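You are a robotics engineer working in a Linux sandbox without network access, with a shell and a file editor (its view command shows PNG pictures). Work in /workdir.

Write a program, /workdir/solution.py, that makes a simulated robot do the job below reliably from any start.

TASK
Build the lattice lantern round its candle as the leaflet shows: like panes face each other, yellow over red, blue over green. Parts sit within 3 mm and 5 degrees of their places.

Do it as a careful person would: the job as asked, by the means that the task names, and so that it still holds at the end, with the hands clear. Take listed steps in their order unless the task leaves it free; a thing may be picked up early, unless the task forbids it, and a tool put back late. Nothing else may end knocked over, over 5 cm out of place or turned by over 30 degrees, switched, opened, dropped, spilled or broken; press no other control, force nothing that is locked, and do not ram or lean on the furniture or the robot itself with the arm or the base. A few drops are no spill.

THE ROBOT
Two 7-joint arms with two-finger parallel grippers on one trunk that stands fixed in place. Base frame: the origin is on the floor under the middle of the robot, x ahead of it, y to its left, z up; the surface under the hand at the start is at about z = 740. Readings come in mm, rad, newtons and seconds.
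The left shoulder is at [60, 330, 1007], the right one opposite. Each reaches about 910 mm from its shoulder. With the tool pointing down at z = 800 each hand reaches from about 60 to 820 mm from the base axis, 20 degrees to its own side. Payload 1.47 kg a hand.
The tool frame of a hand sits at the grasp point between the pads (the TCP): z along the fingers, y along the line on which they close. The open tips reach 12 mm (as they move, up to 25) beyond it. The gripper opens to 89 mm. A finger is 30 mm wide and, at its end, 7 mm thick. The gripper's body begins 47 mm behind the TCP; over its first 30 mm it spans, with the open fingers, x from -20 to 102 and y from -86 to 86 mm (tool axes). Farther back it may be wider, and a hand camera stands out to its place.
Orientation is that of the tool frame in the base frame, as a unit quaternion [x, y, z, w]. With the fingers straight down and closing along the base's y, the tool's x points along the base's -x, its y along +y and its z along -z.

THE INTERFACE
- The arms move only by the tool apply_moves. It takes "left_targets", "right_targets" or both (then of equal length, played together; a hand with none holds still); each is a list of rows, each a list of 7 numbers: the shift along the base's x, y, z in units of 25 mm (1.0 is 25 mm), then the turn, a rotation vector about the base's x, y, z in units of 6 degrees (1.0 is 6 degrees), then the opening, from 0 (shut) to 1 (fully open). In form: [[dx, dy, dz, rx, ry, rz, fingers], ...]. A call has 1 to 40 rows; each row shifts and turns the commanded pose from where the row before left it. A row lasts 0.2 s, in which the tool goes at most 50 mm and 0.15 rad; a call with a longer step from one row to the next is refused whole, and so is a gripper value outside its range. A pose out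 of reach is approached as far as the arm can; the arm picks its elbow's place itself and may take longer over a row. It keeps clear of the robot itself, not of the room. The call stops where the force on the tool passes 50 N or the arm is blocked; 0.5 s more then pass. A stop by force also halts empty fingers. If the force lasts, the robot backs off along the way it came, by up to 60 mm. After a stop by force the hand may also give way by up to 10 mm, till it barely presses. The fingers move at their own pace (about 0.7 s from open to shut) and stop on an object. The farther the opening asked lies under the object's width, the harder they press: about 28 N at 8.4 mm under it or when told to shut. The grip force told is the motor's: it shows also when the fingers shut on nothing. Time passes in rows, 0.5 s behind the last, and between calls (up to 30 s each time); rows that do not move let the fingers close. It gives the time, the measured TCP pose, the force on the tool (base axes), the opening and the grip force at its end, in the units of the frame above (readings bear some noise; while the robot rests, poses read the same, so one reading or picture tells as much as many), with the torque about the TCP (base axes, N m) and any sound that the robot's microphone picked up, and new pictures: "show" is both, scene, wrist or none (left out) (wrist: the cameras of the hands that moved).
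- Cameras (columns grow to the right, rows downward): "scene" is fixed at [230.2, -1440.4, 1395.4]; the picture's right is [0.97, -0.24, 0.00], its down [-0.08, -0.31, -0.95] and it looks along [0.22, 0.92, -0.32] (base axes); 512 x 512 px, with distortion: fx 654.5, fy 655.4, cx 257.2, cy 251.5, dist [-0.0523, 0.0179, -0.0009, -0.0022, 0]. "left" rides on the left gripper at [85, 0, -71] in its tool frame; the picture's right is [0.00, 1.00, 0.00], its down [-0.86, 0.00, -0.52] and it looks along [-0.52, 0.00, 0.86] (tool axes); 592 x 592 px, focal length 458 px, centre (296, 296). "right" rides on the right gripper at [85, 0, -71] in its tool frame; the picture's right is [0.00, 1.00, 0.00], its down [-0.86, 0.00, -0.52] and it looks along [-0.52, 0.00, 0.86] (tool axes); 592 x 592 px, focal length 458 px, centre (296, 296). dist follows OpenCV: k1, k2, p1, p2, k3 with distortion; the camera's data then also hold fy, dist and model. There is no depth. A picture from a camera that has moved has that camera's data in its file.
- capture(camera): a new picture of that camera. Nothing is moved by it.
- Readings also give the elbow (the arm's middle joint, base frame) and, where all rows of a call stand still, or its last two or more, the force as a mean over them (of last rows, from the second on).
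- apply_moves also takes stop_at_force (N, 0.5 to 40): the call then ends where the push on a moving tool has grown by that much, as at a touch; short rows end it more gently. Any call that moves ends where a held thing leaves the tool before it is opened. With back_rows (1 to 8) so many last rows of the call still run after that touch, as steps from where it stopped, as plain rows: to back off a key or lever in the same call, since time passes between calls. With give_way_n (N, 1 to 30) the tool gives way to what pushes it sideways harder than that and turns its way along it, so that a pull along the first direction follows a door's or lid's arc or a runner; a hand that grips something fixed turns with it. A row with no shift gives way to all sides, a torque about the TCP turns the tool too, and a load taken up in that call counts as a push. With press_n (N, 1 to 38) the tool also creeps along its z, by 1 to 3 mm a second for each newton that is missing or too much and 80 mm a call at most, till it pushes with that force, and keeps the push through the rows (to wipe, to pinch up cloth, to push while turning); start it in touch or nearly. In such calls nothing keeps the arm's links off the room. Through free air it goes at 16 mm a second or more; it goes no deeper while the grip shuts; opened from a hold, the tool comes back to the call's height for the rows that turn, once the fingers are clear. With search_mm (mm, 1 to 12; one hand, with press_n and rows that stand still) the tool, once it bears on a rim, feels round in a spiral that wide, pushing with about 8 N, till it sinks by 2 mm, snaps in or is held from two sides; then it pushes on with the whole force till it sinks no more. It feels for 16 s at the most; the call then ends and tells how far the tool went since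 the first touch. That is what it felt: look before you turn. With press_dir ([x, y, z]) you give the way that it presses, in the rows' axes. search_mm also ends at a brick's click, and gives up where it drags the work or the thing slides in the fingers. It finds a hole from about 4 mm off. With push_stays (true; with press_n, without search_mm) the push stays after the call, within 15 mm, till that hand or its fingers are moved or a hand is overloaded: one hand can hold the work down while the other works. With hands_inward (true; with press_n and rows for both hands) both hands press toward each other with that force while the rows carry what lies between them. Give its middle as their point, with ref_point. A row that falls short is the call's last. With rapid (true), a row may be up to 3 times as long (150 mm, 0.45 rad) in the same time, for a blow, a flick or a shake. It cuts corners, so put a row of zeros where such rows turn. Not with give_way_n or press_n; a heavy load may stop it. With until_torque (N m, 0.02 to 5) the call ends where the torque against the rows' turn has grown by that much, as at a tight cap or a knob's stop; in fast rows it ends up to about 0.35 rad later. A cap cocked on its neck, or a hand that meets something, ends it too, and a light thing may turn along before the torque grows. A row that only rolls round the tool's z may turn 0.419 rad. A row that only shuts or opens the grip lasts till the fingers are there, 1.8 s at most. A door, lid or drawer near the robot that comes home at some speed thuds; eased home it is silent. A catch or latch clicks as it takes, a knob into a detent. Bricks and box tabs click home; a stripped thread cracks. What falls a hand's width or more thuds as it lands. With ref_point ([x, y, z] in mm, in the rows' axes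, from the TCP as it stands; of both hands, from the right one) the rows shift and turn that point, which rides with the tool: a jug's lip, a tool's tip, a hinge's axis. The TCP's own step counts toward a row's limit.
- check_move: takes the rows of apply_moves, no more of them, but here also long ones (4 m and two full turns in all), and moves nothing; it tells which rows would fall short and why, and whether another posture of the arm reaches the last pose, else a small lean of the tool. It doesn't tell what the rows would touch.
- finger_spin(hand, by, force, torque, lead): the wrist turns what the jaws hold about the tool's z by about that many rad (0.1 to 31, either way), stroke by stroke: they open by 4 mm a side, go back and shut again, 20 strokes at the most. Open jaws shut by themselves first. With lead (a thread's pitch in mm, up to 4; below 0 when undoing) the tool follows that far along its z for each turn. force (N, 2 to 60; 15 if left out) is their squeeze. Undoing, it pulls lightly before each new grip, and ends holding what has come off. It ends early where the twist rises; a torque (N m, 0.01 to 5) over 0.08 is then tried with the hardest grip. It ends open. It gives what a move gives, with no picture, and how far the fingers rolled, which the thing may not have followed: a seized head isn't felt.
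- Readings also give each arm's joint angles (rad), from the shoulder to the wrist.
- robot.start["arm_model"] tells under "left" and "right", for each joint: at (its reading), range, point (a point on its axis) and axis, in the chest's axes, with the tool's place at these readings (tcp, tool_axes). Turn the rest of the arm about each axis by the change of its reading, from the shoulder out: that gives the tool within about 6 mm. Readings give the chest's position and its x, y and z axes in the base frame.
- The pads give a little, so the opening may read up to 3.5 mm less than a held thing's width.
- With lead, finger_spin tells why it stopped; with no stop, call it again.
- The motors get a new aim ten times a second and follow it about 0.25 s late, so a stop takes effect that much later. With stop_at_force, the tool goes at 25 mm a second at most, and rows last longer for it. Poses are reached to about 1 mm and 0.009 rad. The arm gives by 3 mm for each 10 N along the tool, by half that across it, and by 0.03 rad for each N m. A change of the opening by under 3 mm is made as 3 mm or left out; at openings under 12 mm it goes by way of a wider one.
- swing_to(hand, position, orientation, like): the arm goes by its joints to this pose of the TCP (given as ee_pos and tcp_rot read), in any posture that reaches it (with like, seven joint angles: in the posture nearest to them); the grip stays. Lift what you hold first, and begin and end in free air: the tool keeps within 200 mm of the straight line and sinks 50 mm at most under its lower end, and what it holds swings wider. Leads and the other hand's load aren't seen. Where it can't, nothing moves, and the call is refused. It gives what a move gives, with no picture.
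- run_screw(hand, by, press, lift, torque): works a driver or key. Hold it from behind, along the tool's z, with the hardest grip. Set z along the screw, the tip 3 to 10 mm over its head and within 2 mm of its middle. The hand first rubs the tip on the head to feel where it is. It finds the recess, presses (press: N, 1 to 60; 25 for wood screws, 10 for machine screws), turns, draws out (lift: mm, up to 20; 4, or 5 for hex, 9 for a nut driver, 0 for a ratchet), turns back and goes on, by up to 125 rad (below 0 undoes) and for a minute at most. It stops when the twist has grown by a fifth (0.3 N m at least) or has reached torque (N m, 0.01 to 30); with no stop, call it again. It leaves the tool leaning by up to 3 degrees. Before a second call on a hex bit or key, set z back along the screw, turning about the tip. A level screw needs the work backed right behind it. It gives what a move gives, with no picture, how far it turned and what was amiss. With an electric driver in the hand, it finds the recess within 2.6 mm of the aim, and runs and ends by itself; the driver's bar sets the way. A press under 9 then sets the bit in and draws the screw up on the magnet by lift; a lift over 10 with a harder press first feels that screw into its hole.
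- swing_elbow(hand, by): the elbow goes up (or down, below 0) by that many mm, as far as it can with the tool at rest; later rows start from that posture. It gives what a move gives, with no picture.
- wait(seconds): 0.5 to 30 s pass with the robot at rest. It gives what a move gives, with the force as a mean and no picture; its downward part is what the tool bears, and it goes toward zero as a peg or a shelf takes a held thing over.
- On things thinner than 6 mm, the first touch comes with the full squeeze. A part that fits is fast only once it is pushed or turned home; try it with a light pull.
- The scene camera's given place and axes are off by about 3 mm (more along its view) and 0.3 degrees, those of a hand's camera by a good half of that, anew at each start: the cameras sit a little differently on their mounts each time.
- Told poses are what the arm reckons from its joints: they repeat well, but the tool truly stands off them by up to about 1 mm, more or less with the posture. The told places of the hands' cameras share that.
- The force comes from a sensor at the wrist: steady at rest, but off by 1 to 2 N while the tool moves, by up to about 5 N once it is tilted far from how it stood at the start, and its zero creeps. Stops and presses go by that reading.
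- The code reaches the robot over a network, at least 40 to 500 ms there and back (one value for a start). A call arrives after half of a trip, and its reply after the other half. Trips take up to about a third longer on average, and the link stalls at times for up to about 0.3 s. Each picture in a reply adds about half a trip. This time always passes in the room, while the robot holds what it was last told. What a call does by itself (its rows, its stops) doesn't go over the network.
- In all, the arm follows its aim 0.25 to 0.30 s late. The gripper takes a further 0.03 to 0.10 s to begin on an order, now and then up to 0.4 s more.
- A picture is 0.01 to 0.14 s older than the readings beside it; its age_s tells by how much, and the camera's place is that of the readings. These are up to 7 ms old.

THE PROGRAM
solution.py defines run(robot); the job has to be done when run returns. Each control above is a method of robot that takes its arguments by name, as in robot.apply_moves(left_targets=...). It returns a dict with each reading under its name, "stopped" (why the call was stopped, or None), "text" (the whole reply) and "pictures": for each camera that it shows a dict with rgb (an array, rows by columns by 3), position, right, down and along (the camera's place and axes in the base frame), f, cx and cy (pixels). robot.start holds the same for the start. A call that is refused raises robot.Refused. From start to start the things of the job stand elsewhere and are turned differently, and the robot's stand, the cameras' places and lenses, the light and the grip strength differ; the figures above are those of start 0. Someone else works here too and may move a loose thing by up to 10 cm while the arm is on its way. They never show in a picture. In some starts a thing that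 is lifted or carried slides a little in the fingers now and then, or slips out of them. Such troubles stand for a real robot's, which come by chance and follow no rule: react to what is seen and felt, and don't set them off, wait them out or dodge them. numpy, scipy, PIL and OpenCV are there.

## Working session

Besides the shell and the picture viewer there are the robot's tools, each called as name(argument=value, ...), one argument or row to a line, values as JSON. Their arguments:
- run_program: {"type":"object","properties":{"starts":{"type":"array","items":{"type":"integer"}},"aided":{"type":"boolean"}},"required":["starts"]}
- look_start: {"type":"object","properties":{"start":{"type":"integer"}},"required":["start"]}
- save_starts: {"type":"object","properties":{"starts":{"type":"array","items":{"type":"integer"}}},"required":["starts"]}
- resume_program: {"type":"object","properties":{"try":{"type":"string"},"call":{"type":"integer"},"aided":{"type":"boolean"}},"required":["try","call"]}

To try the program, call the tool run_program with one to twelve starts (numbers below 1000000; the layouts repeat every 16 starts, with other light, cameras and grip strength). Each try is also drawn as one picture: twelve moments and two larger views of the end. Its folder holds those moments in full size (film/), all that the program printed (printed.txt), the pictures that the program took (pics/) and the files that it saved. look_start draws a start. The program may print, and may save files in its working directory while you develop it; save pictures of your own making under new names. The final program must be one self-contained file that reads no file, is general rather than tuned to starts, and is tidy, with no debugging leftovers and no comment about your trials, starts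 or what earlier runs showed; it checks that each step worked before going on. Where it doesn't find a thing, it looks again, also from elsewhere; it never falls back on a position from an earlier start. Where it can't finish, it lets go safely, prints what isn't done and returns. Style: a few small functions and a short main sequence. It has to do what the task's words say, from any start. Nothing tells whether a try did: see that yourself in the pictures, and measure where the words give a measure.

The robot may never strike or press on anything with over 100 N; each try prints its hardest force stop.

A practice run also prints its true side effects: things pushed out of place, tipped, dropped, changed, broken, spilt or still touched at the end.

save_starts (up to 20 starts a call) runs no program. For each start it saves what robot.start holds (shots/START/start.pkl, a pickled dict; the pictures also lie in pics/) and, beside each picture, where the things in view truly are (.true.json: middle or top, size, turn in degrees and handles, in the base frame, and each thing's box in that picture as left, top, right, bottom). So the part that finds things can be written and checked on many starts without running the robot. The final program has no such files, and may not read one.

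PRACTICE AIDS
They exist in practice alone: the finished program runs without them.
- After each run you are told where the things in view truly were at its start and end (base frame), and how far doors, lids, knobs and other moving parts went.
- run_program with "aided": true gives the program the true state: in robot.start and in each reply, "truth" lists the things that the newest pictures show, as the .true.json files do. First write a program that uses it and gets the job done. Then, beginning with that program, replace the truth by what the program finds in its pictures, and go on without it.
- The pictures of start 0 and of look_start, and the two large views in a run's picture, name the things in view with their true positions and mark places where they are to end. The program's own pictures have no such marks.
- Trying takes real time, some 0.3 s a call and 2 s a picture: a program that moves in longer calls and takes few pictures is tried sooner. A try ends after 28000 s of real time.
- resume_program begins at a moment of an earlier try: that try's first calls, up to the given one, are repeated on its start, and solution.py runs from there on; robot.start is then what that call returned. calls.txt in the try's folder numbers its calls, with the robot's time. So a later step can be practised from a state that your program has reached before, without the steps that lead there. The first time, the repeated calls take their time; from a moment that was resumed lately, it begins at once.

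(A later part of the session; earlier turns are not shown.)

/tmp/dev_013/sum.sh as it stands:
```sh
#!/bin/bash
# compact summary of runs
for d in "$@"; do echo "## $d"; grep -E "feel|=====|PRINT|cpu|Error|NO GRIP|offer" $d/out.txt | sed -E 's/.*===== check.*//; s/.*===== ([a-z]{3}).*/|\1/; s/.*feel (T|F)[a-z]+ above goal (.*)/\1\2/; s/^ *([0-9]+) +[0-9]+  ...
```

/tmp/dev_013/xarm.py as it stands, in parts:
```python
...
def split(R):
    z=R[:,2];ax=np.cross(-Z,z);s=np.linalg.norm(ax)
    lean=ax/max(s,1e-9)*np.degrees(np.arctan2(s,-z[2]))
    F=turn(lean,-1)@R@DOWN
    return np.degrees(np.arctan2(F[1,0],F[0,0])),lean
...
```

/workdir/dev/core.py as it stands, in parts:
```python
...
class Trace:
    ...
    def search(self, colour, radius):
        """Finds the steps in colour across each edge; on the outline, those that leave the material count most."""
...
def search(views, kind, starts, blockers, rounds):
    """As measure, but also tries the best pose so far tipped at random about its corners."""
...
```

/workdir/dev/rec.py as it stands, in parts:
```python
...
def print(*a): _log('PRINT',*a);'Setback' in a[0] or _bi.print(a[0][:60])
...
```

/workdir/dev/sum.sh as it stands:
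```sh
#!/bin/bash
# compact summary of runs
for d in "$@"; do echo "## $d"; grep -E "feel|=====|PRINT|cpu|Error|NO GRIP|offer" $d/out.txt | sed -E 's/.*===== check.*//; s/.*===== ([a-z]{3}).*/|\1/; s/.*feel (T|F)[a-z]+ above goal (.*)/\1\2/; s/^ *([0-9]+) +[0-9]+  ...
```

run_program(
  starts=[112,113,114,115,116,117,118,120,121,123,125,126],
)

```text
start 112: the program ran to its end; ended at 1327 s after 826 calls; force stops 0; side effects: none; picture: runs/016_start112/film.png
truly, at the start (base frame, mm): lantern base middle [554.0, 32.0, 758.0], turned 178.0 degrees; grooved post middle [719.0, 405.0, 818.0], turned -87.0 degrees; grooved post middle [722.0, 349.0, 818.0], turned -87.0 degrees; grooved post middle [725.0, 293.0, 818.0], turned -87.0 degrees; grooved post middle [729.0, 237.0, 818.0], turned -87.0 degrees; red pane middle [655.0, -268.0, 774.0], turned -87.0 degrees; yellow pane middle [650.0, -158.0, 774.0], turned -87.0 degrees; cross rail middle [706.0, 185.0, 746.0], turned -166.0 degrees; green pane middle [730.0, -154.0, 774.0], turned -87.0 degrees; blue pane middle [695.0, -266.0, 774.0], turned -87.0 degrees; cross rail middle [522.0, 339.0, 757.0], turned -26.0 degrees; red pane middle [690.0, -156.0, 774.0], turned -87.0 degrees; yellow pane middle [735.0, -264.0, 774.0], turned -87.0 degrees; cross rail middle [604.0, 264.0, 757.0], turned -164.0 degrees; green pane middle [615.0, -269.0, 774.0], turned -87.0 degrees; blue pane middle [610.0, -159.0, 774.0], turned -87.0 degrees
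truly, at the end (base frame, mm): lantern base middle [554.0, 32.0, 758.0], turned 178.0 degrees; grooved post middle [595.0, 71.0, 823.0], turned -92.0 degrees; grooved post middle [513.0, -6.0, 823.0], turned -92.0 degrees; grooved post middle [515.0, 74.0, 823.0], turned -92.0 degrees; red pane middle [556.0, 72.0, 792.0], turned 178.0 degrees; yellow pane middle [556.0, 73.0, 854.0], turned 178.0 degrees; cross rail middle [514.0, 34.0, 823.0], turned 88.0 degrees; green pane middle [514.0, 34.0, 792.0], turned -92.0 degrees; blue pane middle [514.0, 34.0, 854.0], turned -92.0 degrees; cross rail middle [556.0, 72.0, 823.0], turned -2.0 degrees; top frame middle [554.0, 33.0, 886.0], turned 178.0 degrees; brass roof middle [555.0, 33.0, 915.0], turned -92.0 degrees; teal cloth middle [529.0, -575.0, 758.0], its own corners [[511.0, -569.0, 741.0], [466.0, -505.0, 755.0], [518.0, -473.0, 749.0], [606.0, -656.0, 741.0]], 30% lying open; post board middle [612.0, 315.0, 751.0], turned -87.0 degrees
The lantern is built.

start 113: the program ran to its end; ended at 1408 s after 881 calls; force stops 0; side effects: none; picture: runs/016_start113/film.png
truly, at the start (base frame, mm): lantern base middle [613.0, 154.0, 758.0], turned -47.0 degrees; grooved post middle [609.0, 503.0, 818.0], turned -89.0 degrees; grooved post middle [610.0, 447.0, 818.0], turned -89.0 degrees; grooved post middle [611.0, 391.0, 818.0], turned -89.0 degrees; grooved post middle [612.0, 335.0, 818.0], turned -89.0 degrees; red pane middle [568.0, -213.0, 774.0], turned -86.0 degrees; yellow pane middle [561.0, -103.0, 774.0], turned -86.0 degrees; cross rail middle [354.0, 525.0, 757.0], turned 124.0 degrees; green pane middle [641.0, -98.0, 774.0], turned -86.0 degrees; blue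 pane middle [608.0, -210.0, 774.0], turned -86.0 degrees; cross rail middle [667.0, 355.0, 746.0], turned -89.0 degrees; red pane middle [601.0, -100.0, 774.0], turned -86.0 degrees; yellow pane middle [648.0, -207.0, 774.0], turned -86.0 degrees; cross rail middle [439.0, 384.0, 757.0], turned 19.0 degrees; green pane middle [528.0, -215.0, 774.0], turned -86.0 degrees; blue pane middle [521.0, -106.0, 774.0], turned -86.0 degrees
truly, at the end (base frame, mm): lantern base middle [540.0, 81.0, 758.0], turned -47.0 degrees; grooved post middle [484.0, 83.0, 824.0], turned -136.0 degrees; grooved post middle [597.0, 79.0, 824.0], turned -137.0 degrees; grooved post middle [539.0, 24.0, 824.0], turned -137.0 degrees; red pane middle [568.0, 53.0, 792.0], turned -137.0 degrees; yellow pane middle [569.0, 52.0, 854.0], turned -137.0 degrees; green pane middle [512.0, 54.0, 792.0], turned 133.0 degrees; blue pane middle [512.0, 54.0, 854.0], turned 133.0 degrees; cross rail middle [512.0, 54.0, 823.0], turned 133.0 degrees; cross rail middle [568.0, 52.0, 823.0], turned -137.0 degrees; top frame middle [541.0, 81.0, 886.0], turned -47.0 degrees; brass roof middle [541.0, 81.0, 915.0], turned -137.0 degrees; teal cloth middle [429.0, -476.0, 758.0], its own corners [[411.0, -470.0, 741.0], [366.0, -405.0, 755.0], [418.0, -373.0, 749.0], [506.0, -556.0, 741.0]], 30% lying open; post board middle [499.0, 417.0, 751.0], turned -89.0 degrees; glass holder middle [628.0, -408.0, 778.0], turned -90.0 degrees; pane board middle [523.0, -161.0, 751.0], turned -86.0 degrees
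The lantern is built.

start 114: the program ran to its end; ended at 1289 s after 845 calls; force stops 0; side effects: none; picture: runs/016_start114/film.png
truly, at the start (base frame, mm): lantern base middle [631.0, -22.0, 758.0], turned -5.0 degrees; grooved post middle [729.0, 363.0, 818.0], turned -90.0 degrees; grooved post middle [728.0, 307.0, 818.0], turned -90.0 degrees; grooved post middle [728.0, 251.0, 818.0], turned -90.0 degrees; grooved post middle [728.0, 195.0, 818.0], turned -90.0 degrees; red pane middle [648.0, -325.0, 774.0], turned -88.0 degrees; yellow pane middle [644.0, -215.0, 774.0], turned -88.0 degrees; cross rail middle [648.0, 200.0, 757.0], turned 84.0 degrees; green pane middle [724.0, -212.0, 774.0], turned -88.0 degrees; blue pane middle [688.0, -323.0, 774.0], turned -88.0 degrees; cross rail middle [460.0, 384.0, 754.0], turned 22.0 degrees; red pane middle [684.0, -213.0, 774.0], turned -88.0 degrees; yellow pane middle [728.0, -322.0, 774.0], turned -88.0 degrees; cross rail middle [554.0, 149.0, 754.0], turned -30.0 degrees; green pane middle [608.0, -326.0, 774.0], turned -88.0 degrees; blue pane middle [604.0, -216.0, 774.0], turned -88.0 degrees
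truly, at the end (base frame, mm): lantern base middle [599.0, 1.0, 758.0], turned -5.0 degrees; grooved post middle [556.0, -35.0, 823.0], turned -95.0 degrees; grooved post middle [563.0, 45.0, 823.0], turned -95.0 degrees; grooved post middle [636.0, -42.0, 824.0], turned -96.0 degrees; grooved post middle [643.0, 38.0, 823.0], turned -95.0 degrees; red pane middle [560.0, 5.0, 792.0], turned 85.0 degrees; yellow pane middle [560.0, 5.0, 854.0], turned -95.0 degrees; cross rail middle [603.0, 41.0, 823.0], turned 175.0 degrees; green pane middle [603.0, 42.0, 792.0], turned 175.0 degrees; blue pane middle [603.0, 42.0, 854.0], turned -5.0 degrees; cross rail middle [560.0, 5.0, 823.0], turned -95.0 degrees; top frame middle [600.0, 1.0, 886.0], turned 175.0 degrees; brass roof middle [601.0, 1.0, 915.0], turned -5.0 degrees; teal cloth middle [529.0, -625.0, 758.0], its own corners [[511.0, -619.0, 741.0], [466.0, -555.0, 755.0], [518.0, -523.0, 749.0], [606.0, -706.0, 741.0]], 30% lying open; pane board middle [604.0, -271.0, 751.0], turned -88.0 degrees; post board middle [616.0, 279.0, 751.0], turned -90.0 degrees
The lantern is built.

start 115: the program ran to its end; ended at 1638 s after 957 calls; force stops 0; side effects: none; picture: runs/016_start115/film.png
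truly, at the start (base frame, mm): lantern base middle [645.0, -8.0, 758.0], turned -149.0 degrees; grooved post middle [722.0, 349.0, 818.0], turned -90.0 degrees; grooved post middle [722.0, 293.0, 818.0], turned -90.0 degrees; grooved post middle [722.0, 237.0, 818.0], turned -90.0 degrees; grooved post middle [722.0, 181.0, 818.0], turned -90.0 degrees; red pane middle [657.0, -391.0, 774.0], turned -100.0 degrees; yellow pane middle [675.0, -282.0, 774.0], turned -100.0 degrees; cross rail middle [542.0, 167.0, 757.0], turned 149.0 degrees; green pane middle [754.0, -296.0, 774.0], turned -100.0 degrees; blue pane middle [696.0, -397.0, 774.0], turned -100.0 degrees; cross rail middle [637.0, 125.0, 746.0], turned -179.0 degrees; red pane middle [715.0, -289.0, 774.0], turned -100.0 degrees; yellow pane middle [735.0, -404.0, 774.0], turned -100.0 degrees; cross rail middle [456.0, 152.0, 755.0], turned -12.0 degrees; green pane middle [617.0, -384.0, 774.0], turned -100.0 degrees; blue pane middle [636.0, -275.0, 774.0], turned -100.0 degrees
truly, at the end (base frame, mm): lantern base middle [602.0, -1.0, 758.0], turned -149.0 degrees; grooved post middle [547.0, 13.0, 823.0], turned -149.0 degrees; grooved post middle [588.0, -56.0, 824.0], turned -149.0 degrees; grooved post middle [657.0, -15.0, 824.0], turned -149.0 degrees; cross rail middle [568.0, -21.0, 823.0], turned 120.0 degrees; red pane middle [623.0, -35.0, 792.0], turned -150.0 degrees; yellow pane middle [622.0, -36.0, 854.0], turned -149.0 degrees; cross rail middle [623.0, -35.0, 823.0], turned 31.0 degrees; green pane middle [568.0, -21.0, 792.0], turned -59.0 degrees; blue pane middle [568.0, -21.0, 854.0], turned -60.0 degrees; top frame middle [603.0, -1.0, 886.0], turned 30.0 degrees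; brass roof middle [603.0, -1.0, 915.0], turned -150.0 degrees; pane board middle [625.0, -329.0, 751.0], turned -100.0 degrees; post board middle [610.0, 265.0, 751.0], turned -90.0 degrees
The lantern is built.

start 116: the program ran to its end; ended at 2039 s after 1104 calls; force stops 0; side effects: none; picture: runs/016_start116/film.png
truly, at the start (base frame, mm): lantern base middle [494.0, 140.0, 758.0], turned -144.0 degrees; grooved post middle [628.0, 547.0, 818.0], turned -84.0 degrees; grooved post middle [633.0, 491.0, 818.0], turned -84.0 degrees; grooved post middle [639.0, 435.0, 818.0], turned -84.0 degrees; grooved post middle [645.0, 379.0, 818.0], turned -84.0 degrees; red pane middle [564.0, -158.0, 774.0], turned -90.0 degrees; yellow pane middle [564.0, -48.0, 774.0], turned -90.0 degrees; cross rail middle [409.0, 543.0, 757.0], turned 173.0 degrees; green pane middle [644.0, -48.0, 774.0], turned -90.0 degrees; blue pane middle [604.0, -158.0, 774.0], turned -90.0 degrees; cross rail middle [422.0, 424.0, 757.0], turned 43.0 degrees; red pane middle [604.0, -48.0, 774.0], turned -90.0 degrees; yellow pane middle [644.0, -158.0, 774.0], turned -90.0 degrees; cross rail middle [387.0, 476.0, 757.0], turned -16.0 degrees; green pane middle [524.0, -158.0, 774.0], turned -90.0 degrees; blue pane middle [524.0, -48.0, 774.0], turned -90.0 degrees
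truly, at the end (base frame, mm): lantern base middle [494.0, 140.0, 758.0], turned -144.0 degrees; grooved post middle [550.0, 131.0, 823.0], turned -144.0 degrees; grooved post middle [485.0, 84.0, 823.0], turned -144.0 degrees; grooved post middle [438.0, 148.0, 823.0], turned -144.0 degrees; grooved post middle [503.0, 196.0, 823.0], turned -144.0 degrees; red pane middle [470.0, 173.0, 792.0], turned -144.0 degrees; yellow pane middle [470.0, 173.0, 854.0], turned -144.0 degrees; cross rail middle [462.0, 116.0, 823.0], turned 126.0 degrees; green pane middle [527.0, 163.0, 792.0], turned -54.0 degrees; blue pane middle [527.0, 163.0, 854.0], turned -54.0 degrees; cross rail middle [518.0, 108.0, 823.0], turned 36.0 degrees; red pane middle [518.0, 108.0, 792.0], turned -144.0 degrees; yellow pane middle [518.0, 108.0, 854.0], turned -144.0 degrees; cross rail middle [471.0, 172.0, 823.0], turned 36.0 degrees; green pane middle [463.0, 116.0, 792.0], turned -54.0 degrees; blue pane middle [463.0, 116.0, 854.0], turned -54.0 degrees
The lantern is built.

start 117: the program ran to its end; ended at 1420 s after 893 calls; force stops 0; side effects: none; picture: runs/016_start117/film.png
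truly, at the start (base frame, mm): lantern base middle [513.0, -13.0, 758.0], turned 156.0 degrees; grooved post middle [622.0, 349.0, 818.0], turned -90.0 degrees; grooved post middle [622.0, 293.0, 818.0], turned -90.0 degrees; grooved post middle [622.0, 237.0, 818.0], turned -90.0 degrees; grooved post middle [622.0, 181.0, 818.0], turned -90.0 degrees; red pane middle [573.0, -330.0, 774.0], turned -92.0 degrees; yellow pane middle [577.0, -220.0, 774.0], turned -92.0 degrees; cross rail middle [385.0, 121.0, 746.0], turned -10.0 degrees; green pane middle [657.0, -223.0, 774.0], turned -92.0 degrees; blue pane middle [613.0, -332.0, 774.0], turned -92.0 degrees; cross rail middle [522.0, 151.0, 757.0], turned 169.0 degrees; red pane middle [617.0, -222.0, 774.0], turned -92.0 degrees; yellow pane middle [653.0, -333.0, 774.0], turned -92.0 degrees; cross rail middle [351.0, 260.0, 747.0], turned 103.0 degrees; green pane middle [533.0, -329.0, 774.0], turned -92.0 degrees; blue pane middle [537.0, -219.0, 774.0], turned -92.0 degrees
truly, at the end (base frame, mm): lantern base middle [513.0, -13.0, 758.0], turned 156.0 degrees; grooved post middle [493.0, 40.0, 823.0], turned -113.0 degrees; grooved post middle [461.0, -33.0, 824.0], turned -113.0 degrees; grooved post middle [534.0, -66.0, 823.0], turned -114.0 degrees; red pane middle [477.0, 4.0, 792.0], turned -114.0 degrees; yellow pane middle [477.0, 4.0, 854.0], turned -114.0 degrees; cross rail middle [498.0, -50.0, 823.0], turned 156.0 degrees; green pane middle [498.0, -50.0, 792.0], turned 156.0 degrees; blue pane middle [498.0, -49.0, 854.0], turned 156.0 degrees; cross rail middle [477.0, 4.0, 823.0], turned -114.0 degrees; top frame middle [514.0, -13.0, 886.0], turned 157.0 degrees; brass roof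 middle [513.0, -13.0, 915.0], turned -23.0 degrees; post board middle [510.0, 265.0, 751.0], turned -90.0 degrees; pane board middle [533.0, -274.0, 751.0], turned -92.0 degrees; teal cloth middle [429.0, -626.0, 758.0], its own corners [[411.0, -620.0, 741.0], [366.0, -555.0, 755.0], [418.0, -523.0, 749.0], [506.0, -706.0, 741.0]], 30% lying open
The lantern is built.

start 118: the program ran to its end; ended at 1439 s after 907 calls; force stops 0; side effects: none; picture: runs/016_start118/film.png
truly, at the start (base frame, mm): lantern base middle [613.0, -39.0, 758.0], turned -116.0 degrees; grooved post middle [622.0, 299.0, 818.0], turned -90.0 degrees; grooved post middle [622.0, 243.0, 818.0], turned -90.0 degrees; grooved post middle [622.0, 187.0, 818.0], turned -90.0 degrees; grooved post middle [622.0, 131.0, 818.0], turned -90.0 degrees; red pane middle [552.0, -445.0, 774.0], turned -94.0 degrees; yellow pane middle [559.0, -336.0, 774.0], turned -94.0 degrees; cross rail middle [435.0, 270.0, 757.0], turned -90.0 degrees; green pane middle [639.0, -341.0, 774.0], turned -94.0 degrees; blue pane middle [592.0, -448.0, 774.0], turned -94.0 degrees; cross rail middle [449.0, 155.0, 757.0], turned -54.0 degrees; red pane middle [599.0, -338.0, 774.0], turned -94.0 degrees; yellow pane middle [632.0, -451.0, 774.0], turned -94.0 degrees; cross rail middle [488.0, 347.0, 747.0], turned 171.0 degrees; green pane middle [512.0, -443.0, 774.0], turned -94.0 degrees; blue pane middle [519.0, -333.0, 774.0], turned -94.0 degrees
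truly, at the end (base frame, mm): lantern base middle [579.0, -31.0, 758.0], turned -116.0 degrees; grooved post middle [561.0, 23.0, 824.0], turned -115.0 degrees; grooved post middle [526.0, -49.0, 823.0], turned -116.0 degrees; grooved post middle [598.0, -84.0, 824.0], turned -116.0 degrees; red pane middle [544.0, -13.0, 792.0], turned 64.0 degrees; cross rail middle [544.0, -13.0, 823.0], turned -116.0 degrees; cross rail middle [562.0, -67.0, 823.0], turned -26.0 degrees; green pane middle [563.0, -66.0, 792.0], turned -26.0 degrees; blue pane middle [563.0, -67.0, 854.0], turned 154.0 degrees; top frame middle [580.0, -30.0, 886.0], turned 154.0 degrees; brass roof middle [580.0, -30.0, 915.0], turned -116.0 degrees; pane board middle [514.0, -388.0, 751.0], turned -94.0 degrees; post board middle [510.0, 215.0, 751.0], turned -90.0 degrees; teal cloth middle [429.0, -676.0, 758.0], its own corners [[410.0, -670.0, 741.0], [366.0, -605.0, 755.0], [417.0, -573.0, 749.0], [505.0, -756.0, 741.0]], 30% lying open
The lantern is built.

start 120: the program ran to its end; ended at 1273 s after 795 calls; force stops 0; side effects: none; picture: runs/016_start120/film.png
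truly, at the start (base frame, mm): lantern base middle [585.0, 66.0, 758.0], turned -105.0 degrees; grooved post middle [757.0, 422.0, 818.0], turned -87.0 degrees; grooved post middle [760.0, 366.0, 818.0], turned -87.0 degrees; grooved post middle [762.0, 310.0, 818.0], turned -87.0 degrees; grooved post middle [765.0, 254.0, 818.0], turned -87.0 degrees; red pane middle [695.0, -277.0, 774.0], turned -102.0 degrees; yellow pane middle [719.0, -170.0, 774.0], turned -102.0 degrees; cross rail middle [678.0, 303.0, 757.0], turned 1.0 degrees; green pane middle [797.0, -187.0, 774.0], turned -102.0 degrees; blue pane middle [734.0, -286.0, 774.0], turned -102.0 degrees; cross rail middle [601.0, 244.0, 757.0], turned -63.0 degrees; red pane middle [758.0, -178.0, 774.0], turned -102.0 degrees; yellow pane middle [773.0, -294.0, 774.0], turned -102.0 degrees; cross rail middle [508.0, 345.0, 757.0], turned -173.0 degrees; green pane middle [656.0, -268.0, 774.0], turned -102.0 degrees; blue pane middle [680.0, -161.0, 774.0], turned -102.0 degrees
truly, at the end (base frame, mm): lantern base middle [569.0, 39.0, 758.0], turned -105.0 degrees; grooved post middle [598.0, -10.0, 823.0], turned -105.0 degrees; grooved post middle [541.0, 88.0, 824.0], turned -105.0 degrees; grooved post middle [520.0, 11.0, 824.0], turned -105.0 degrees; red pane middle [531.0, 50.0, 792.0], turned -105.0 degrees; yellow pane middle [532.0, 50.0, 854.0], turned -105.0 degrees; cross rail middle [560.0, 1.0, 823.0], turned -15.0 degrees; cross rail middle [532.0, 50.0, 823.0], turned 75.0 degrees; green pane middle [560.0, 1.0, 792.0], turned 165.0 degrees; blue pane middle [560.0, 1.0, 854.0], turned 165.0 degrees; top frame middle [570.0, 39.0, 886.0], turned 165.0 degrees; brass roof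 middle [570.0, 40.0, 915.0], turned 164.0 degrees; teal cloth middle [579.0, -576.0, 758.0], its own corners [[560.0, -570.0, 741.0], [516.0, -505.0, 755.0], [567.0, -473.0, 749.0], [655.0, -656.0, 741.0]], 30% lying open; post board middle [649.0, 333.0, 751.0], turned -87.0 degrees
The lantern is built.

start 121: the program ran to its end; ended at 1366 s after 881 calls; force stops 0; side effects: none; picture: runs/016_start121/film.png
truly, at the start (base frame, mm): lantern base middle [714.0, 40.0, 758.0], turned 71.0 degrees; grooved post middle [722.0, 399.0, 818.0], turned -90.0 degrees; grooved post middle [722.0, 343.0, 818.0], turned -90.0 degrees; grooved post middle [722.0, 287.0, 818.0], turned -90.0 degrees; grooved post middle [722.0, 231.0, 818.0], turned -90.0 degrees; red pane middle [652.0, -284.0, 774.0], turned -92.0 degrees; yellow pane middle [656.0, -174.0, 774.0], turned -92.0 degrees; cross rail middle [510.0, 456.0, 746.0], turned 0.0 degrees; green pane middle [736.0, -176.0, 774.0], turned -92.0 degrees; blue pane middle [692.0, -285.0, 774.0], turned -92.0 degrees; cross rail middle [751.0, 456.0, 746.0], turned -44.0 degrees; red pane middle [696.0, -175.0, 774.0], turned -92.0 degrees; yellow pane middle [732.0, -286.0, 774.0], turned -92.0 degrees; cross rail middle [540.0, 268.0, 757.0], turned 82.0 degrees; green pane middle [612.0, -282.0, 774.0], turned -92.0 degrees; blue pane middle [616.0, -172.0, 774.0], turned -92.0 degrees
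truly, at the end (base frame, mm): lantern base middle [599.0, -1.0, 758.0], turned 71.0 degrees; grooved post middle [624.0, -52.0, 823.0], turned -110.0 degrees; grooved post middle [575.0, 50.0, 823.0], turned -109.0 degrees; grooved post middle [548.0, -25.0, 823.0], turned -110.0 degrees; grooved post middle [650.0, 24.0, 823.0], turned -109.0 degrees; red pane middle [562.0, 13.0, 792.0], turned -109.0 degrees; yellow pane middle [562.0, 13.0, 854.0], turned -109.0 degrees; green pane middle [613.0, 37.0, 792.0], turned 160.0 degrees; blue pane middle [613.0, 37.0, 854.0], turned 160.0 degrees; cross rail middle [613.0, 37.0, 823.0], turned 161.0 degrees; cross rail middle [562.0, 13.0, 823.0], turned -109.0 degrees; top frame middle [599.0, -1.0, 886.0], turned 160.0 degrees; brass roof middle [599.0, -2.0, 915.0], turned -110.0 degrees; teal cloth middle [529.0, -575.0, 758.0], its own corners [[511.0, -569.0, 741.0], [466.0, -505.0, 755.0], [518.0, -473.0, 749.0], [606.0, -656.0, 741.0]], 30% lying open; post board middle [610.0, 315.0, 751.0], turned -90.0 degrees
The lantern is built.

start 123: the program ran to its end; ended at 1357 s after 850 calls; force stops 0; side effects: none; picture: runs/016_start123/film.png
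truly, at the start (base frame, mm): lantern base middle [611.0, 30.0, 758.0], turned -29.0 degrees; grooved post middle [722.0, 418.0, 818.0], turned -87.0 degrees; grooved post middle [725.0, 362.0, 818.0], turned -87.0 degrees; grooved post middle [728.0, 306.0, 818.0], turned -87.0 degrees; grooved post middle [731.0, 250.0, 818.0], turned -87.0 degrees; red pane middle [654.0, -298.0, 774.0], turned -97.0 degrees; yellow pane middle [668.0, -189.0, 774.0], turned -97.0 degrees; cross rail middle [500.0, 185.0, 746.0], turned -1.0 degrees; green pane middle [747.0, -199.0, 774.0], turned -97.0 degrees; blue pane middle [694.0, -303.0, 774.0], turned -97.0 degrees; cross rail middle [594.0, 219.0, 757.0], turned -91.0 degrees; red pane middle [707.0, -194.0, 774.0], turned -97.0 degrees; yellow pane middle [734.0, -308.0, 774.0], turned -97.0 degrees; cross rail middle [460.0, 314.0, 747.0], turned -80.0 degrees; green pane middle [615.0, -293.0, 774.0], turned -97.0 degrees; blue pane middle [628.0, -184.0, 774.0], turned -97.0 degrees
truly, at the end (base frame, mm): lantern base middle [593.0, 10.0, 758.0], turned -29.0 degrees; grooved post middle [608.0, -45.0, 824.0], turned -120.0 degrees; grooved post middle [578.0, 64.0, 824.0], turned -118.0 degrees; grooved post middle [538.0, -5.0, 824.0], turned -119.0 degrees; grooved post middle [648.0, 25.0, 824.0], turned -119.0 degrees; red pane middle [558.0, 30.0, 792.0], turned -119.0 degrees; yellow pane middle [559.0, 30.0, 854.0], turned -119.0 degrees; cross rail middle [558.0, 30.0, 823.0], turned 61.0 degrees; green pane middle [613.0, 45.0, 792.0], turned 151.0 degrees; blue pane middle [613.0, 45.0, 854.0], turned 150.0 degrees; cross rail middle [574.0, -25.0, 823.0], turned -30.0 degrees; cross rail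 middle [613.0, 45.0, 823.0], turned -29.0 degrees; green pane middle [573.0, -25.0, 792.0], turned 151.0 degrees; top frame middle [593.0, 10.0, 886.0], turned 151.0 degrees; brass roof middle [594.0, 10.0, 915.0], turned 150.0 degrees; teal cloth middle [529.0, -575.0, 758.0], its own corners [[511.0, -569.0, 741.0], [466.0, -505.0, 755.0], [518.0, -473.0, 749.0], [606.0, -656.0, 741.0]], 30% lying open
The lantern is built.

start 125: the program ran to its end; ended at 1166 s after 752 calls; force stops 0; side effects: none; picture: runs/016_start125/film.png
truly, at the start (base frame, mm): lantern base middle [468.0, -24.0, 758.0], turned 34.0 degrees; grooved post middle [617.0, 347.0, 818.0], turned -87.0 degrees; grooved post middle [621.0, 291.0, 818.0], turned -87.0 degrees; grooved post middle [624.0, 236.0, 818.0], turned -87.0 degrees; grooved post middle [627.0, 180.0, 818.0], turned -87.0 degrees; red pane middle [566.0, -340.0, 774.0], turned -89.0 degrees; yellow pane middle [564.0, -230.0, 774.0], turned -89.0 degrees; cross rail middle [391.0, 171.0, 757.0], turned -72.0 degrees; green pane middle [644.0, -229.0, 774.0], turned -89.0 degrees; blue pane middle [606.0, -340.0, 774.0], turned -89.0 degrees; cross rail middle [465.0, 154.0, 757.0], turned 147.0 degrees; red pane middle [604.0, -230.0, 774.0], turned -89.0 degrees; yellow pane middle [646.0, -339.0, 774.0], turned -89.0 degrees; cross rail middle [383.0, 323.0, 757.0], turned -77.0 degrees; green pane middle [526.0, -341.0, 774.0], turned -89.0 degrees; blue pane middle [524.0, -231.0, 774.0], turned -89.0 degrees
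truly, at the end (base frame, mm): lantern base middle [468.0, -24.0, 758.0], turned 35.0 degrees; grooved post middle [479.0, 31.0, 824.0], turned -145.0 degrees; grooved post middle [413.0, -14.0, 823.0], turned -145.0 degrees; grooved post middle [459.0, -80.0, 823.0], turned -146.0 degrees; grooved post middle [524.0, -35.0, 824.0], turned -146.0 degrees; red pane middle [446.0, 9.0, 792.0], turned 35.0 degrees; yellow pane middle [447.0, 9.0, 854.0], turned -145.0 degrees; cross rail middle [492.0, -57.0, 823.0], turned 34.0 degrees; red pane middle [492.0, -57.0, 792.0], turned -145.0 degrees; yellow pane middle [492.0, -57.0, 854.0], turned 35.0 degrees; cross rail middle [446.0, 9.0, 823.0], turned 35.0 degrees; green pane middle [437.0, -47.0, 792.0], turned 124.0 degrees; blue pane middle [437.0, -47.0, 854.0], turned -55.0 degrees; cross rail middle [436.0, -48.0, 823.0], turned 125.0 degrees; top frame middle [470.0, -25.0, 886.0], turned -55.0 degrees; brass roof middle [470.0, -25.0, 915.0], turned -146.0 degrees
The lantern is built.

start 126: the program ran to its end; ended at 1509 s after 946 calls; force stops 0; side effects: none; picture: runs/016_start126/film.png
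truly, at the start (base frame, mm): lantern base middle [483.0, 26.0, 758.0], turned -58.0 degrees; grooved post middle [622.0, 399.0, 818.0], turned -90.0 degrees; grooved post middle [622.0, 343.0, 818.0], turned -90.0 degrees; grooved post middle [622.0, 287.0, 818.0], turned -90.0 degrees; grooved post middle [622.0, 231.0, 818.0], turned -90.0 degrees; red pane middle [560.0, -315.0, 774.0], turned -94.0 degrees; yellow pane middle [567.0, -205.0, 774.0], turned -94.0 degrees; cross rail middle [531.0, 469.0, 747.0], turned 179.0 degrees; green pane middle [647.0, -211.0, 774.0], turned -94.0 degrees; blue pane middle [600.0, -318.0, 774.0], turned -94.0 degrees; cross rail middle [370.0, 263.0, 757.0], turned 86.0 degrees; red pane middle [607.0, -208.0, 774.0], turned -94.0 degrees; yellow pane middle [640.0, -320.0, 774.0], turned -94.0 degrees; cross rail middle [423.0, 330.0, 757.0], turned -118.0 degrees; green pane middle [520.0, -312.0, 774.0], turned -94.0 degrees; blue pane middle [528.0, -203.0, 774.0], turned -94.0 degrees
truly, at the end (base frame, mm): lantern base middle [483.0, 26.0, 758.0], turned -58.0 degrees; grooved post middle [471.0, -30.0, 823.0], turned -148.0 degrees; grooved post middle [496.0, 81.0, 824.0], turned -147.0 degrees; grooved post middle [428.0, 38.0, 824.0], turned -148.0 degrees; grooved post middle [539.0, 13.0, 824.0], turned -148.0 degrees; red pane middle [462.0, 60.0, 792.0], turned -148.0 degrees; yellow pane middle [463.0, 59.0, 854.0], turned -148.0 degrees; cross rail middle [450.0, 4.0, 823.0], turned 122.0 degrees; cross rail middle [463.0, 60.0, 823.0], turned -148.0 degrees; red pane middle [506.0, -8.0, 792.0], turned -147.0 degrees; yellow pane middle [506.0, -8.0, 854.0], turned -148.0 degrees; cross rail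 middle [506.0, -8.0, 823.0], turned -147.0 degrees; green pane middle [450.0, 4.0, 792.0], turned -58.0 degrees; blue pane middle [450.0, 4.0, 854.0], turned -58.0 degrees; cross rail middle [518.0, 47.0, 823.0], turned 122.0 degrees; top frame middle [483.0, 26.0, 886.0], turned 122.0 degrees
The lantern is built.
```

```bash
cd /workdir; bash dev/sum.sh runs/016_*
```

```text
## runs/016_start112
|can HO |pos |pos |pos |pos |red |red |gre |gre |rai |rai |rai |rai HO |blu |blu |yel |yel |top |roo <825 The lantern is built.> n826 t1327 cpu93 

## runs/016_start113
F0.0 T7.8 |can T6.0 |pos |pos |pos |pos |red |red |gre |gre |rai |rai |rai |rai <542 rail has moved.> |rai HO |blu |blu |yel |yel |top |roo <880 The lantern is built.> n881 t1408 cpu107 

## runs/016_start114
F0.0 T8.7 |can T6.0 T5.7 T7.9 |pos |pos |pos |pos |red |red |gre |gre |rai NG |rai |rai |rai |blu |blu |yel |yel |top |roo <844 The lantern is built.> n845 t1289 cpu92 

## runs/016_start115
F0.0 T19.2 |can |pos |pos |pos |pos |red |red |gre |gre |rai NG |rai |rai |rai HO |blu |blu |yel |yel |top <757 top frame has moved.> |top <816 right 4 (right hand): the > |top |roo <955 The lantern is built.> n956 t1638 cpu121 

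## runs/016_start116
|can HO |pos |pos |pos |pos |red T6.3 |red |gre <372 right 4 (right hand): the > |gre |gre |rai NG |rai NG |rai NG <566 rail has moved.> |rai NG |rai NG NG <667 left 4 (left hand): the he> |rai NG NG T9.2 |blu |blu <839 right 8 (right hand): the > |blu HO |yel |yel |top |roo <1103 The lantern is built.> n1104 t2039 cpu193 

## runs/016_start117
|can |pos |pos |pos |pos |red |red |gre |gre |rai NG NG NG |rai NG HO |rai NG NG NG |rai NG NG <544 noshut rail.> |rai NG NG T8.4 |blu |blu |yel |yel |top |roo <892 The lantern is built.> n893 t1420 cpu107 

## runs/016_start118
F0.0 T7.8 |can HO |pos |pos |pos |pos |red |red |gre |gre |rai NG |rai NG |rai NG |rai NG NG T8.7 <595 rail has moved.> |rai |blu |blu |yel |yel |top |roo <906 The lantern is built.> n907 t1438 cpu115 

## runs/016_start120
F0.0 T7.9 |can |pos |pos |pos |pos |red |red |gre |gre |rai |rai |rai |rai |blu |blu |yel |yel |top |roo <794 The lantern is built.> n795 t1273 cpu97 

## runs/016_start121
F0.0 T8.1 |can HO |pos |pos |pos |pos |red |red |gre |gre |rai |rai HO |rai |rai HO |blu |blu |yel |yel |top |roo <880 The lantern is built.> n881 t1366 cpu93 

## runs/016_start123
F0.0 T7.3 |can |pos |pos |pos |pos |red |red |gre |gre |rai NG HO |rai NG NG |rai NG |rai NG NG T8.1 |blu |blu |yel |yel |top |roo <849 The lantern is built.> n850 t1357 cpu114 

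## runs/016_start125
|can |pos |pos |pos |pos |red |red |gre |gre |rai |rai |rai |rai |blu |blu |yel |yel |top |roo <751 The lantern is built.> n752 t1166 cpu136 

## runs/016_start126
|can |pos |pos |pos |pos |red |red |gre <367 right 1 (right hand): the > |gre |gre |rai NG |rai NG |rai NG |rai NG NG F0.0 <633 left 5 (left hand): the he> |rai |blu |blu |yel |yel |top |roo <945 The lantern is built.> n946 t1509 cpu186 
```

View /workdir/runs/016_start116/film.png

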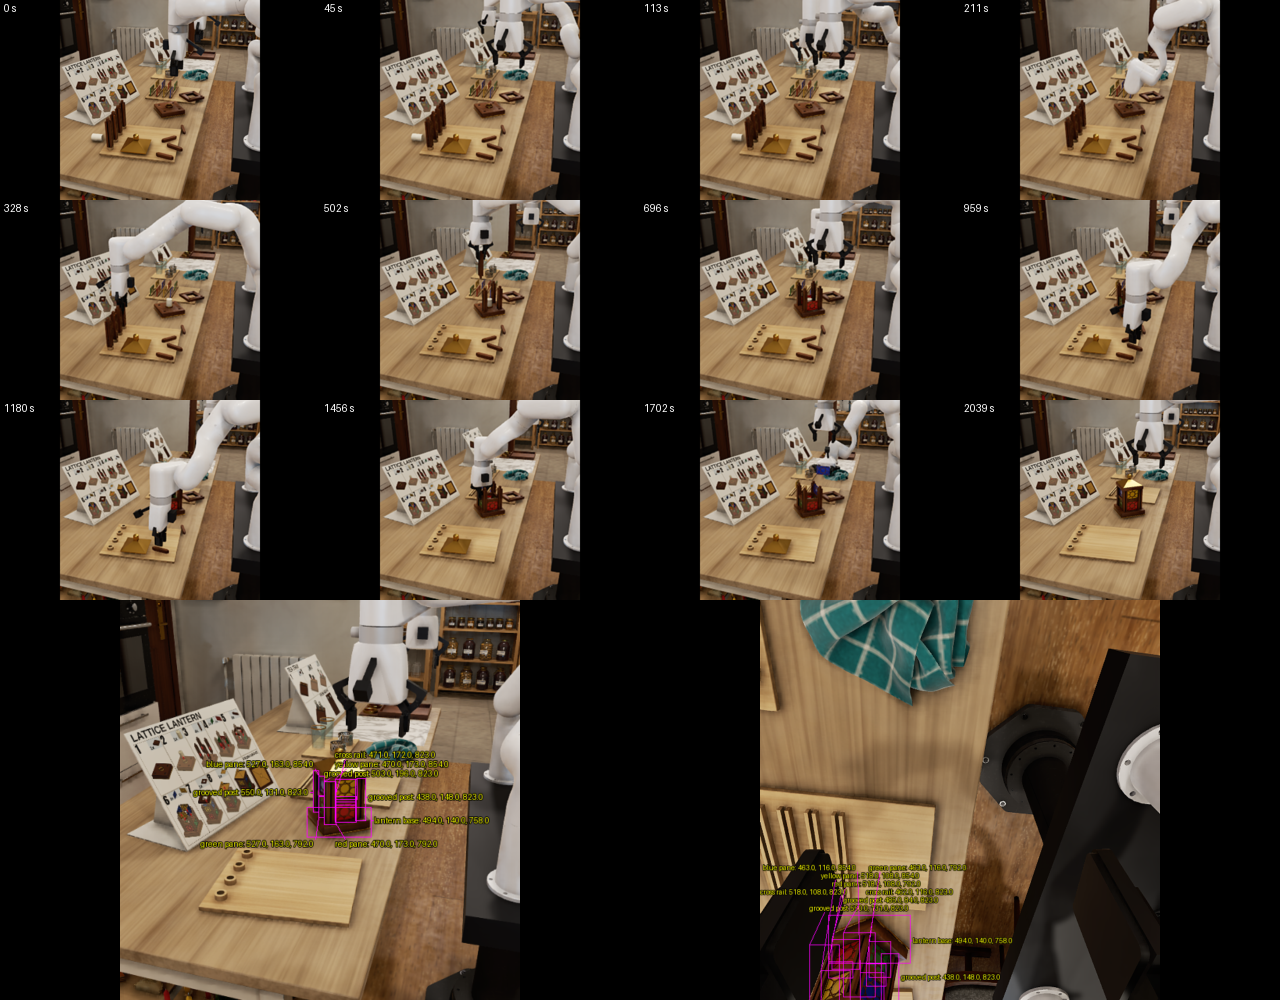

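```bash
cd /workdir && for s in 113 114; do echo "# $s"; awk '/===== candle/,/===== post/' runs/016_start$s/out.txt | cut -c1-200 | head -60; done; grep -B8 -A8 "above goal 6.3" runs/016_start116/out.txt | cut -c1-200
```

```text
# 113
  97   194 ===== candle [ 0.   0.  22.5]
 106   207  measure #5 candle [497.3 309.9 771.9] y0.4 t0.0 d0.3 s0.78 
 111   217  last look #6 [496.9 309.8 771.9] y165.4 t0.0 s0.62 
 114   222  grasped left op 30.0 cost 0 depth 30.0 use seat lean 0 roll 168
 116   226  weight 0.7 candle
 119   230  held #7 [-0.  -0.1 -1.2] [ 0.  0. -0.] s0.54 
 119   230  lantern #8 True [-0.1 -0.2  0. ] [ 0.   0.  -0.1] [0.76] 
 123   234  held #9 [-0.1  0.1  0.6] [ 0.  -0.3 -0. ] s0.54 
 123   234  lantern #10 True [-0.4  0.1  0. ] [-0.   0.   0.2] [0.63] 
 125   238   ! apply l [540.2  79.8 812.7] F [-0.1  0.5  0.1] op 30.0 []
 125   238  feel True above goal 6.0
 127   239  held #11 [-0. -0. -0.] [ 0.  -0.1 -0. ] s0.49 
 128   240  NOT HOME
 132   244  held #12 [ 0.2 -0.  -0.6] [ 0.   0.3 -0. ] s0.53 
 132   244  lantern #13 True [ 0.3 -0.   0. ] [ 0.   0.  -0.1] [0.76] 
 136   249  held #14 [-0.1  0.   0.6] [ 0.  -0.1 -0. ] s0.53 
 136   249  lantern #15 True [-0.2  0.2  0. ] [-0.   0.   0.1] [0.64] 
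 138   253   ! apply l [540.1  79.8 806.6] F [-0.1  0.9  1.4] op 30.0 []
 138   253  feel True above goal -0.1
 140   255 ===== check
 154   274  lantern #16 True [ 0.2 -0.2  0. ] [-0. -0.  0.] [0.72] 
 154   274  place #17 candle [ 0.5 -0.4 -0. ] 0.1
 154   274    ok 0.85
 154   274 ===== post [40.  40.  55.5]
# 114
  98   177 ===== candle [ 0.   0.  22.5]
 108   195  measure #5 candle [575.6 223.3 771.8] y2.5 t0.0 d0.5 s0.76 
 113   204  last look #6 [574.8 223.4 771.8] y167.6 t0.0 s0.60 
 116   210  grasped left op 29.6 cost 0 depth 30.0 use seat lean 0 roll 179
 118   214  weight 0.2 candle
 121   216  held #7 [-0.  -0.1 -0.4] [-0.  -0.3 -0. ] s0.52 
 121   216  lantern #8 True [ 0.  -0.1  0. ] [0.  0.  0.1] [0.77] 
 125   221  held #9 [-0.1  0.1  0.4] [ 0.  -0.2 -0. ] s0.56 
 125   221  lantern #10 True [-0.4  0.1  0. ] [ 0.  -0.  -0.1] [0.69] 
 127   224   ! apply l [599.9   0.8 813.7] F [ 0.  -0.3 -0.7] op 29.6 []
 127   224  feel True above goal 6.0
 129   225  held #11 [-0.1  0.   0.1] [ 0.  -0.1 -0. ] s0.54 
 130   227  NOT HOME
 134   231  held #12 [ 0.2 -0.  -0.5] [ 0.1 -0.   0. ] s0.55 
 134   231  lantern #13 True [ 0.3 -0.3  0. ] [0. 0. 0.] [0.78] 
 138   235  held #14 [-0.1  0.   0.3] [ 0.  -0.1  0. ] s0.53 
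 138   235  lantern #15 True [-0.2  0.2  0. ] [ 0. -0. -0.] [0.68] 
 140   239   ! apply l [599.6   1.  813.3] F [ 0.  -0.2 -0.3] op 29.6 []
 140   239  feel True above goal 5.7
 142   240  held #16 [-0.  -0.1 -0. ] [-0.   0.1 -0. ] s0.55 
 143   241  NOT HOME
 147   245  held #17 [ 0.1  0.  -0.4] [-0.  0. -0.] s0.54 
 147   245  lantern #18 True [0.3 0.1 0. ] [0. 0. 0.] [0.77] 
 151   250  held #19 [-0.1  0.   0.4] [-0.  -0.1 -0. ] s0.55 
 151   250  lantern #20 True [-0.1 -0.1  0. ] [ 0. -0. -0.] [0.66] 
 153   253   ! apply l [601.6   1.  815.5] F [-0.4  0.3 -0.2] op 29.6 []
 153   253  feel True above goal 7.9
 155   254  held #21 [-0.1  0.1  0. ] [0. 0. 0.] s0.53 
 156   255  NOT HOME
 160   259  held #22 [ 0.2 -0.1 -0.5] [ 0. -0. -0.] s0.55 
 160   259  lantern #23 True [0.  0.3 0. ] [0. 0. 0.] [0.78] 
 164   264  held #24 [-0.1  0.1  0.4] [ 0.  0. -0.] s0.56 
 164   264  lantern #25 True [-0.2 -0.3  0. ] [ 0.  -0.  -0.1] [0.69] 
 166   268   ! apply l [598.6   1.  807.4] F [0.1 0.1 0.3] op 29.6 []
 166   268  feel True above goal -0.2
 168   270 ===== check
 182   289  lantern #26 True [ 0.2  0.3 -0. ] [-0.  0. -0.] [0.75] 
 182   289  place #27 candle [-0.7 -0.5 -0.5] 0.1
 182   289    ok 0.85
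 182   289 ===== post [40.  40.  55.5]
 292   565  last look #42 [ 564.2 -158.5  774. ] y-89.9 t0.0 s0.66 
 295   571  grasped right op 4.0 cost 0 depth 19.0 use seat lean 0 roll 109
 297   575  weight 0.3 red pane
 300   579  held #43 [0.1 0.  1.6] [-0.   0.1 -0.1] s0.60 
 300   579  lantern #44 True [0.1 0.2 0. ] [-0.  0. -0.] [0.66] 
 304   583  held #45 [ 0.1  0.  -0.1] [-0.   0.1  0. ] s0.61 
 304   583  lantern #46 True [ 0.  -0.1 -0. ] [-0.  0.  0.] [0.67] 
 306   593   ! apply r [470.6 172.7 830. ] F [ 0.2 -0.3  0.5] op 4.0 []
 306   593  feel True above goal 6.3
 308   594  held #47 [0. 0. 0.] [-0. -0. -0.] s0.00 
 309   600  NOT HOME
 313   603  held #48 [0.1 0.  5.9] [-0.   0.3 -0. ] s0.59 
 313   603  lantern #49 True [-0.1  0.1  0. ] [-0.  0. -0.] [0.66] 
 317   607  held #50 [ 0.1  0.  -0.1] [-0.1  0.2  0. ] s0.62 
 317   607  lantern #51 True [-0.1 -0.1  0. ] [-0.  0. -0.] [0.66] 
 319   618   ! apply r [470.5 173.4 830. ] F [-0.2  0.1  0.4] op 4.0 []
 319   618  feel True above goal 0.5
```

```bash
cd /workdir && grep -h -E " place #" runs/016_*/out.txt | python3 -c "
import sys,re,numpy as np,collections
d=collections.defaultdict(list)
for l in sys.stdin:
    m=re.search(r'#\d+ ([a-z ]+) \[(.*)\] (\S+)',l);v=np.array(m[2].split(),float);d[m[1]].append([*v,float(m[3])])
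for k,v in d.items():
    v=np.array(v);print(k,len(v),'xy max %.1f'%np.hypot(v[:,0],v[:,1]).max(),'z %.1f..%.1f'%(v[:,2].min(),v[:,2].max()),'rot max',v[:,3].max())
"; grep -h -E "   ok|AMISS" runs/016_*/out.txt | awk '{print $3,$4}' | sort -k2 -n | head; grep -h "last look" runs/016_*/out.txt | sed -E 's/.* s(0\.[0-9]+).*/\1/' | sort -n | head -12 | tr '\n' ' '; grep -h " measure " runs/016_*/out.txt | sed -E 's/.*#[0-9]+ ([a-z]+).* s(0\.[0-9]+).*/\2 \1/' | sort -n | head -20 | tr '\n' ' '; grep -h " lantern #" runs/016_*/out.txt | sed -E 's/.*\[(0\.[0-9]+)\].*/\1/' | sort -n | head -12 | tr '\n' ' '; grep -h calib runs/016_*/out.txt | cut -c1-170
```

```text
candle 12 xy max 0.9 z -0.5..0.3 rot max 0.4
post 48 xy max 0.4 z -0.3..0.9 rot max 1.0
red pane 24 xy max 0.7 z -0.7..0.6 rot max 0.7
green pane 24 xy max 0.8 z -0.4..0.7 rot max 0.3
rail 48 xy max 1.1 z -0.5..0.7 rot max 0.5
blue pane 24 xy max 1.1 z -0.5..0.2 rot max 1.1
yellow pane 24 xy max 1.0 z -0.4..0.4 rot max 0.6
top frame 12 xy max 0.5 z -0.6..0.2 rot max 0.2
roof 12 xy max 1.4 z -0.4..0.2 rot max 0.7
ok 0.52
ok 0.53
ok 0.53
ok 0.54
ok 0.55
ok 0.55
ok 0.56
ok 0.56
ok 0.56
ok 0.56
0.09 0.10 0.17 0.18 0.50 0.51 0.52 0.52 0.54 0.54 0.54 0.54 0.56 green 0.56 green 0.58 roof 0.60 red 0.60 red 0.61 green 0.61 red 0.62 rail 0.62 rail 0.62 red 0.62 roof 0.62 roof 0.62 yellow 0.63 rail 0.63 red 0.63 red 0.63 roof 0.63 roof 0.63 roof 0.63 yellow 0.47 0.48 0.49 0.49 0.49 0.5 0.5 0.51 0.51 0.51 0.51 0.51   50    84 calib right off [ 2.2  2.2 -0.6] [-0.2 -1.  -0.1] [0.04, 0.27, -0.1] [554.7  34.9 768. ] y-1.9 t0.0 [0.73, 0.75, 0.78, 0.78] 
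  63   106 calib left off [0.6 2.  0.8] [-0.4  1.  -2.1] [0.04, 0.13, -0.12] [554.7  34.9 768. ] y-1.9 t0.0 [0.72, 0.73, 0.76, 0.77] 
  50    99 calib right off [0.6 0.6 0. ] [ 0.4  0.  -2.3] [0.26, -0.02, -0.02] [613.8 153.3 768. ] y42.9 t0.0 [0.73, 0.71, 0.76, 0.74] 
  63   122 calib left off [1.4 0.4 0.3] [ 0.3  1.7 -1.8] [0.17, -0.32, -0.09] [613.8 153.3 768. ] y43.0 t0.0 [0.75, 0.75, 0.76, 0.77] 
  50    84 calib right off [ 0.4 -0.5 -0.2] [-0.1  0.6  0.7] [0.05, 0.07, -0.0] [632.8 -23.1 768. ] y85.0 t0.0 [0.77, 0.76, 0.78, 0.77] 
  63   106 calib left off [ 1.4 -1.2 -0.1] [ 1.6 -2.  -3.8] [0.01, -0.07, 0.09] [632.8 -23.1 768. ] y85.1 t0.0 [0.75, 0.74, 0.76, 0.78] 
  50    98 calib right off [ 1.1  0.5 -1.2] [ 0.4 -0.5 -1.3] [0.01, 0.15, -0.08] [644.7  -6.6 768. ] y30.9 t0.0 [0.73, 0.75, 0.78, 0.74] 
  63   124 calib left off [-0.7  1.  -0.6] [-0.7  1.3 -3.5] [0.17, 0.02, -0.11] [644.7  -6.6 768. ] y30.7 t0.0 [0.74, 0.73, 0.78, 0.78] 
  50   113 calib right off [-0.5  0.3 -0.7] [ 0.6  1.1 -0.1] [-0.22, 0.03, -0.05] [493.6 139.2 768. ] y36.3 t0.0 [0.77, 0.77, 0.78, 0.76] 
  63   138 calib left off [ 0.5 -0.8 -0.2] [ 0.7  0.1 -3.4] [-0.01, -0.03, -0.22] [493.6 139.2 768. ] y36.3 t0.0 [0.77, 0.77, 0.77, 0.77] 
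  50    86 calib right off [-0.2 -0.2 -0.4] [-0.8  0.9  1.1] [0.14, 0.03, -0.02] [511.4 -13.3 768. ] y66.3 t0.0 [0.73, 0.75, 0.78, 0.76] 
  63   109 calib left off [-1.5 -0.5 -0.1] [-0.9 -0.9 -1.9] [-0.01, 0.09, -0.06] [511.4 -13.3 768. ] y66.1 t0.0 [0.72, 0.75, 0.77, 0.77] 
  50    94 calib right off [ 2.  -0.4 -0.3] [1.  1.6 2.6] [0.11, 0.16, -0.03] [614.3 -38.5 768. ] y63.8 t0.0 [0.71, 0.72, 0.76, 0.74] 
  63   117 calib left off [ 1.4 -0.1  0.5] [ 0.   0.6 -2.5] [-0.03, 0.13, 0.01] [614.3 -38.5 768. ] y63.7 t0.0 [0.74, 0.74, 0.76, 0.74] 
  50    94 calib right off [1.3 3.2 0.6] [ 0.9 -1.6  1.6] [-0.08, 0.14, -0.1] [587.9  67.7 768. ] y74.7 t0.0 [0.73, 0.73, 0.77, 0.77] 
  63   117 calib left off [ 2.7  0.9 -0.1] [-2.4  0.3 -1.4] [-0.21, 0.05, -0.05] [587.9  67.7 768. ] y74.9 t0.0 [0.75, 0.74, 0.77, 0.78] 
  50    82 calib right off [-0.  -2.2  0. ] [ 0.8  1.1 -7.3] [0.08, -0.02, 0.06] [714.   38.7 768. ] y70.4 t0.0 [0.75, 0.73, 0.77, 0.77] 
  63   104 calib left off [ 0.  -0.6  0.2] [0.4 0.  0.9] [-0.01, -0.07, 0.13] [714.   38.7 768. ] y70.5 t0.0 [0.8, 0.75, 0.77, 0.74] 
  50    82 calib right off [-0.9  0.9 -0.2] [-0.8  0.9 -2.5] [0.05, -0.02, 0.04] [609.  30. 768.] y60.6 t0.0 [0.74, 0.74, 0.77, 0.77] 
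  63   103 calib left off [-1.3 -0.   0. ] [-1.2  0.6  1.9] [0.03, 0.08, -0.14] [609.  30. 768.] y60.5 t0.0 [0.71, 0.72, 0.74, 0.75] 
  50    99 calib right off [ 0.3  0.7 -0.3] [ 0.7 -0.3 -1.5] [-0.0, 0.03, 0.04] [468.9 -25.6 768. ] y34.5 t0.0 [0.73, 0.76, 0.78, 0.75] 
  63   120 calib left off [ 1.1 -1.6  0.1] [ 1.4  1.5 -0.3] [0.11, 0.05, -0.07] [468.9 -25.6 768. ] y34.5 t0.0 [0.72, 0.7, 0.73, 0.75] 
  50   101 calib right off [ 0.1 -2.9  0.1] [-1.2  2.4 -1.3] [-0.1, 0.06, 0.03] [482.5  23.8 768. ] y32.3 t0.0 [0.71, 0.76, 0.76, 0.75] 
  63   124 calib left off [-0.9 -1.9  0.3] [ 1.  -0.8 -4.8] [0.06, -0.12, 0.08] [482.5  23.8 768. ] y32.4 t0.0 [0.73, 0.74, 0.76, 0.78] 
```

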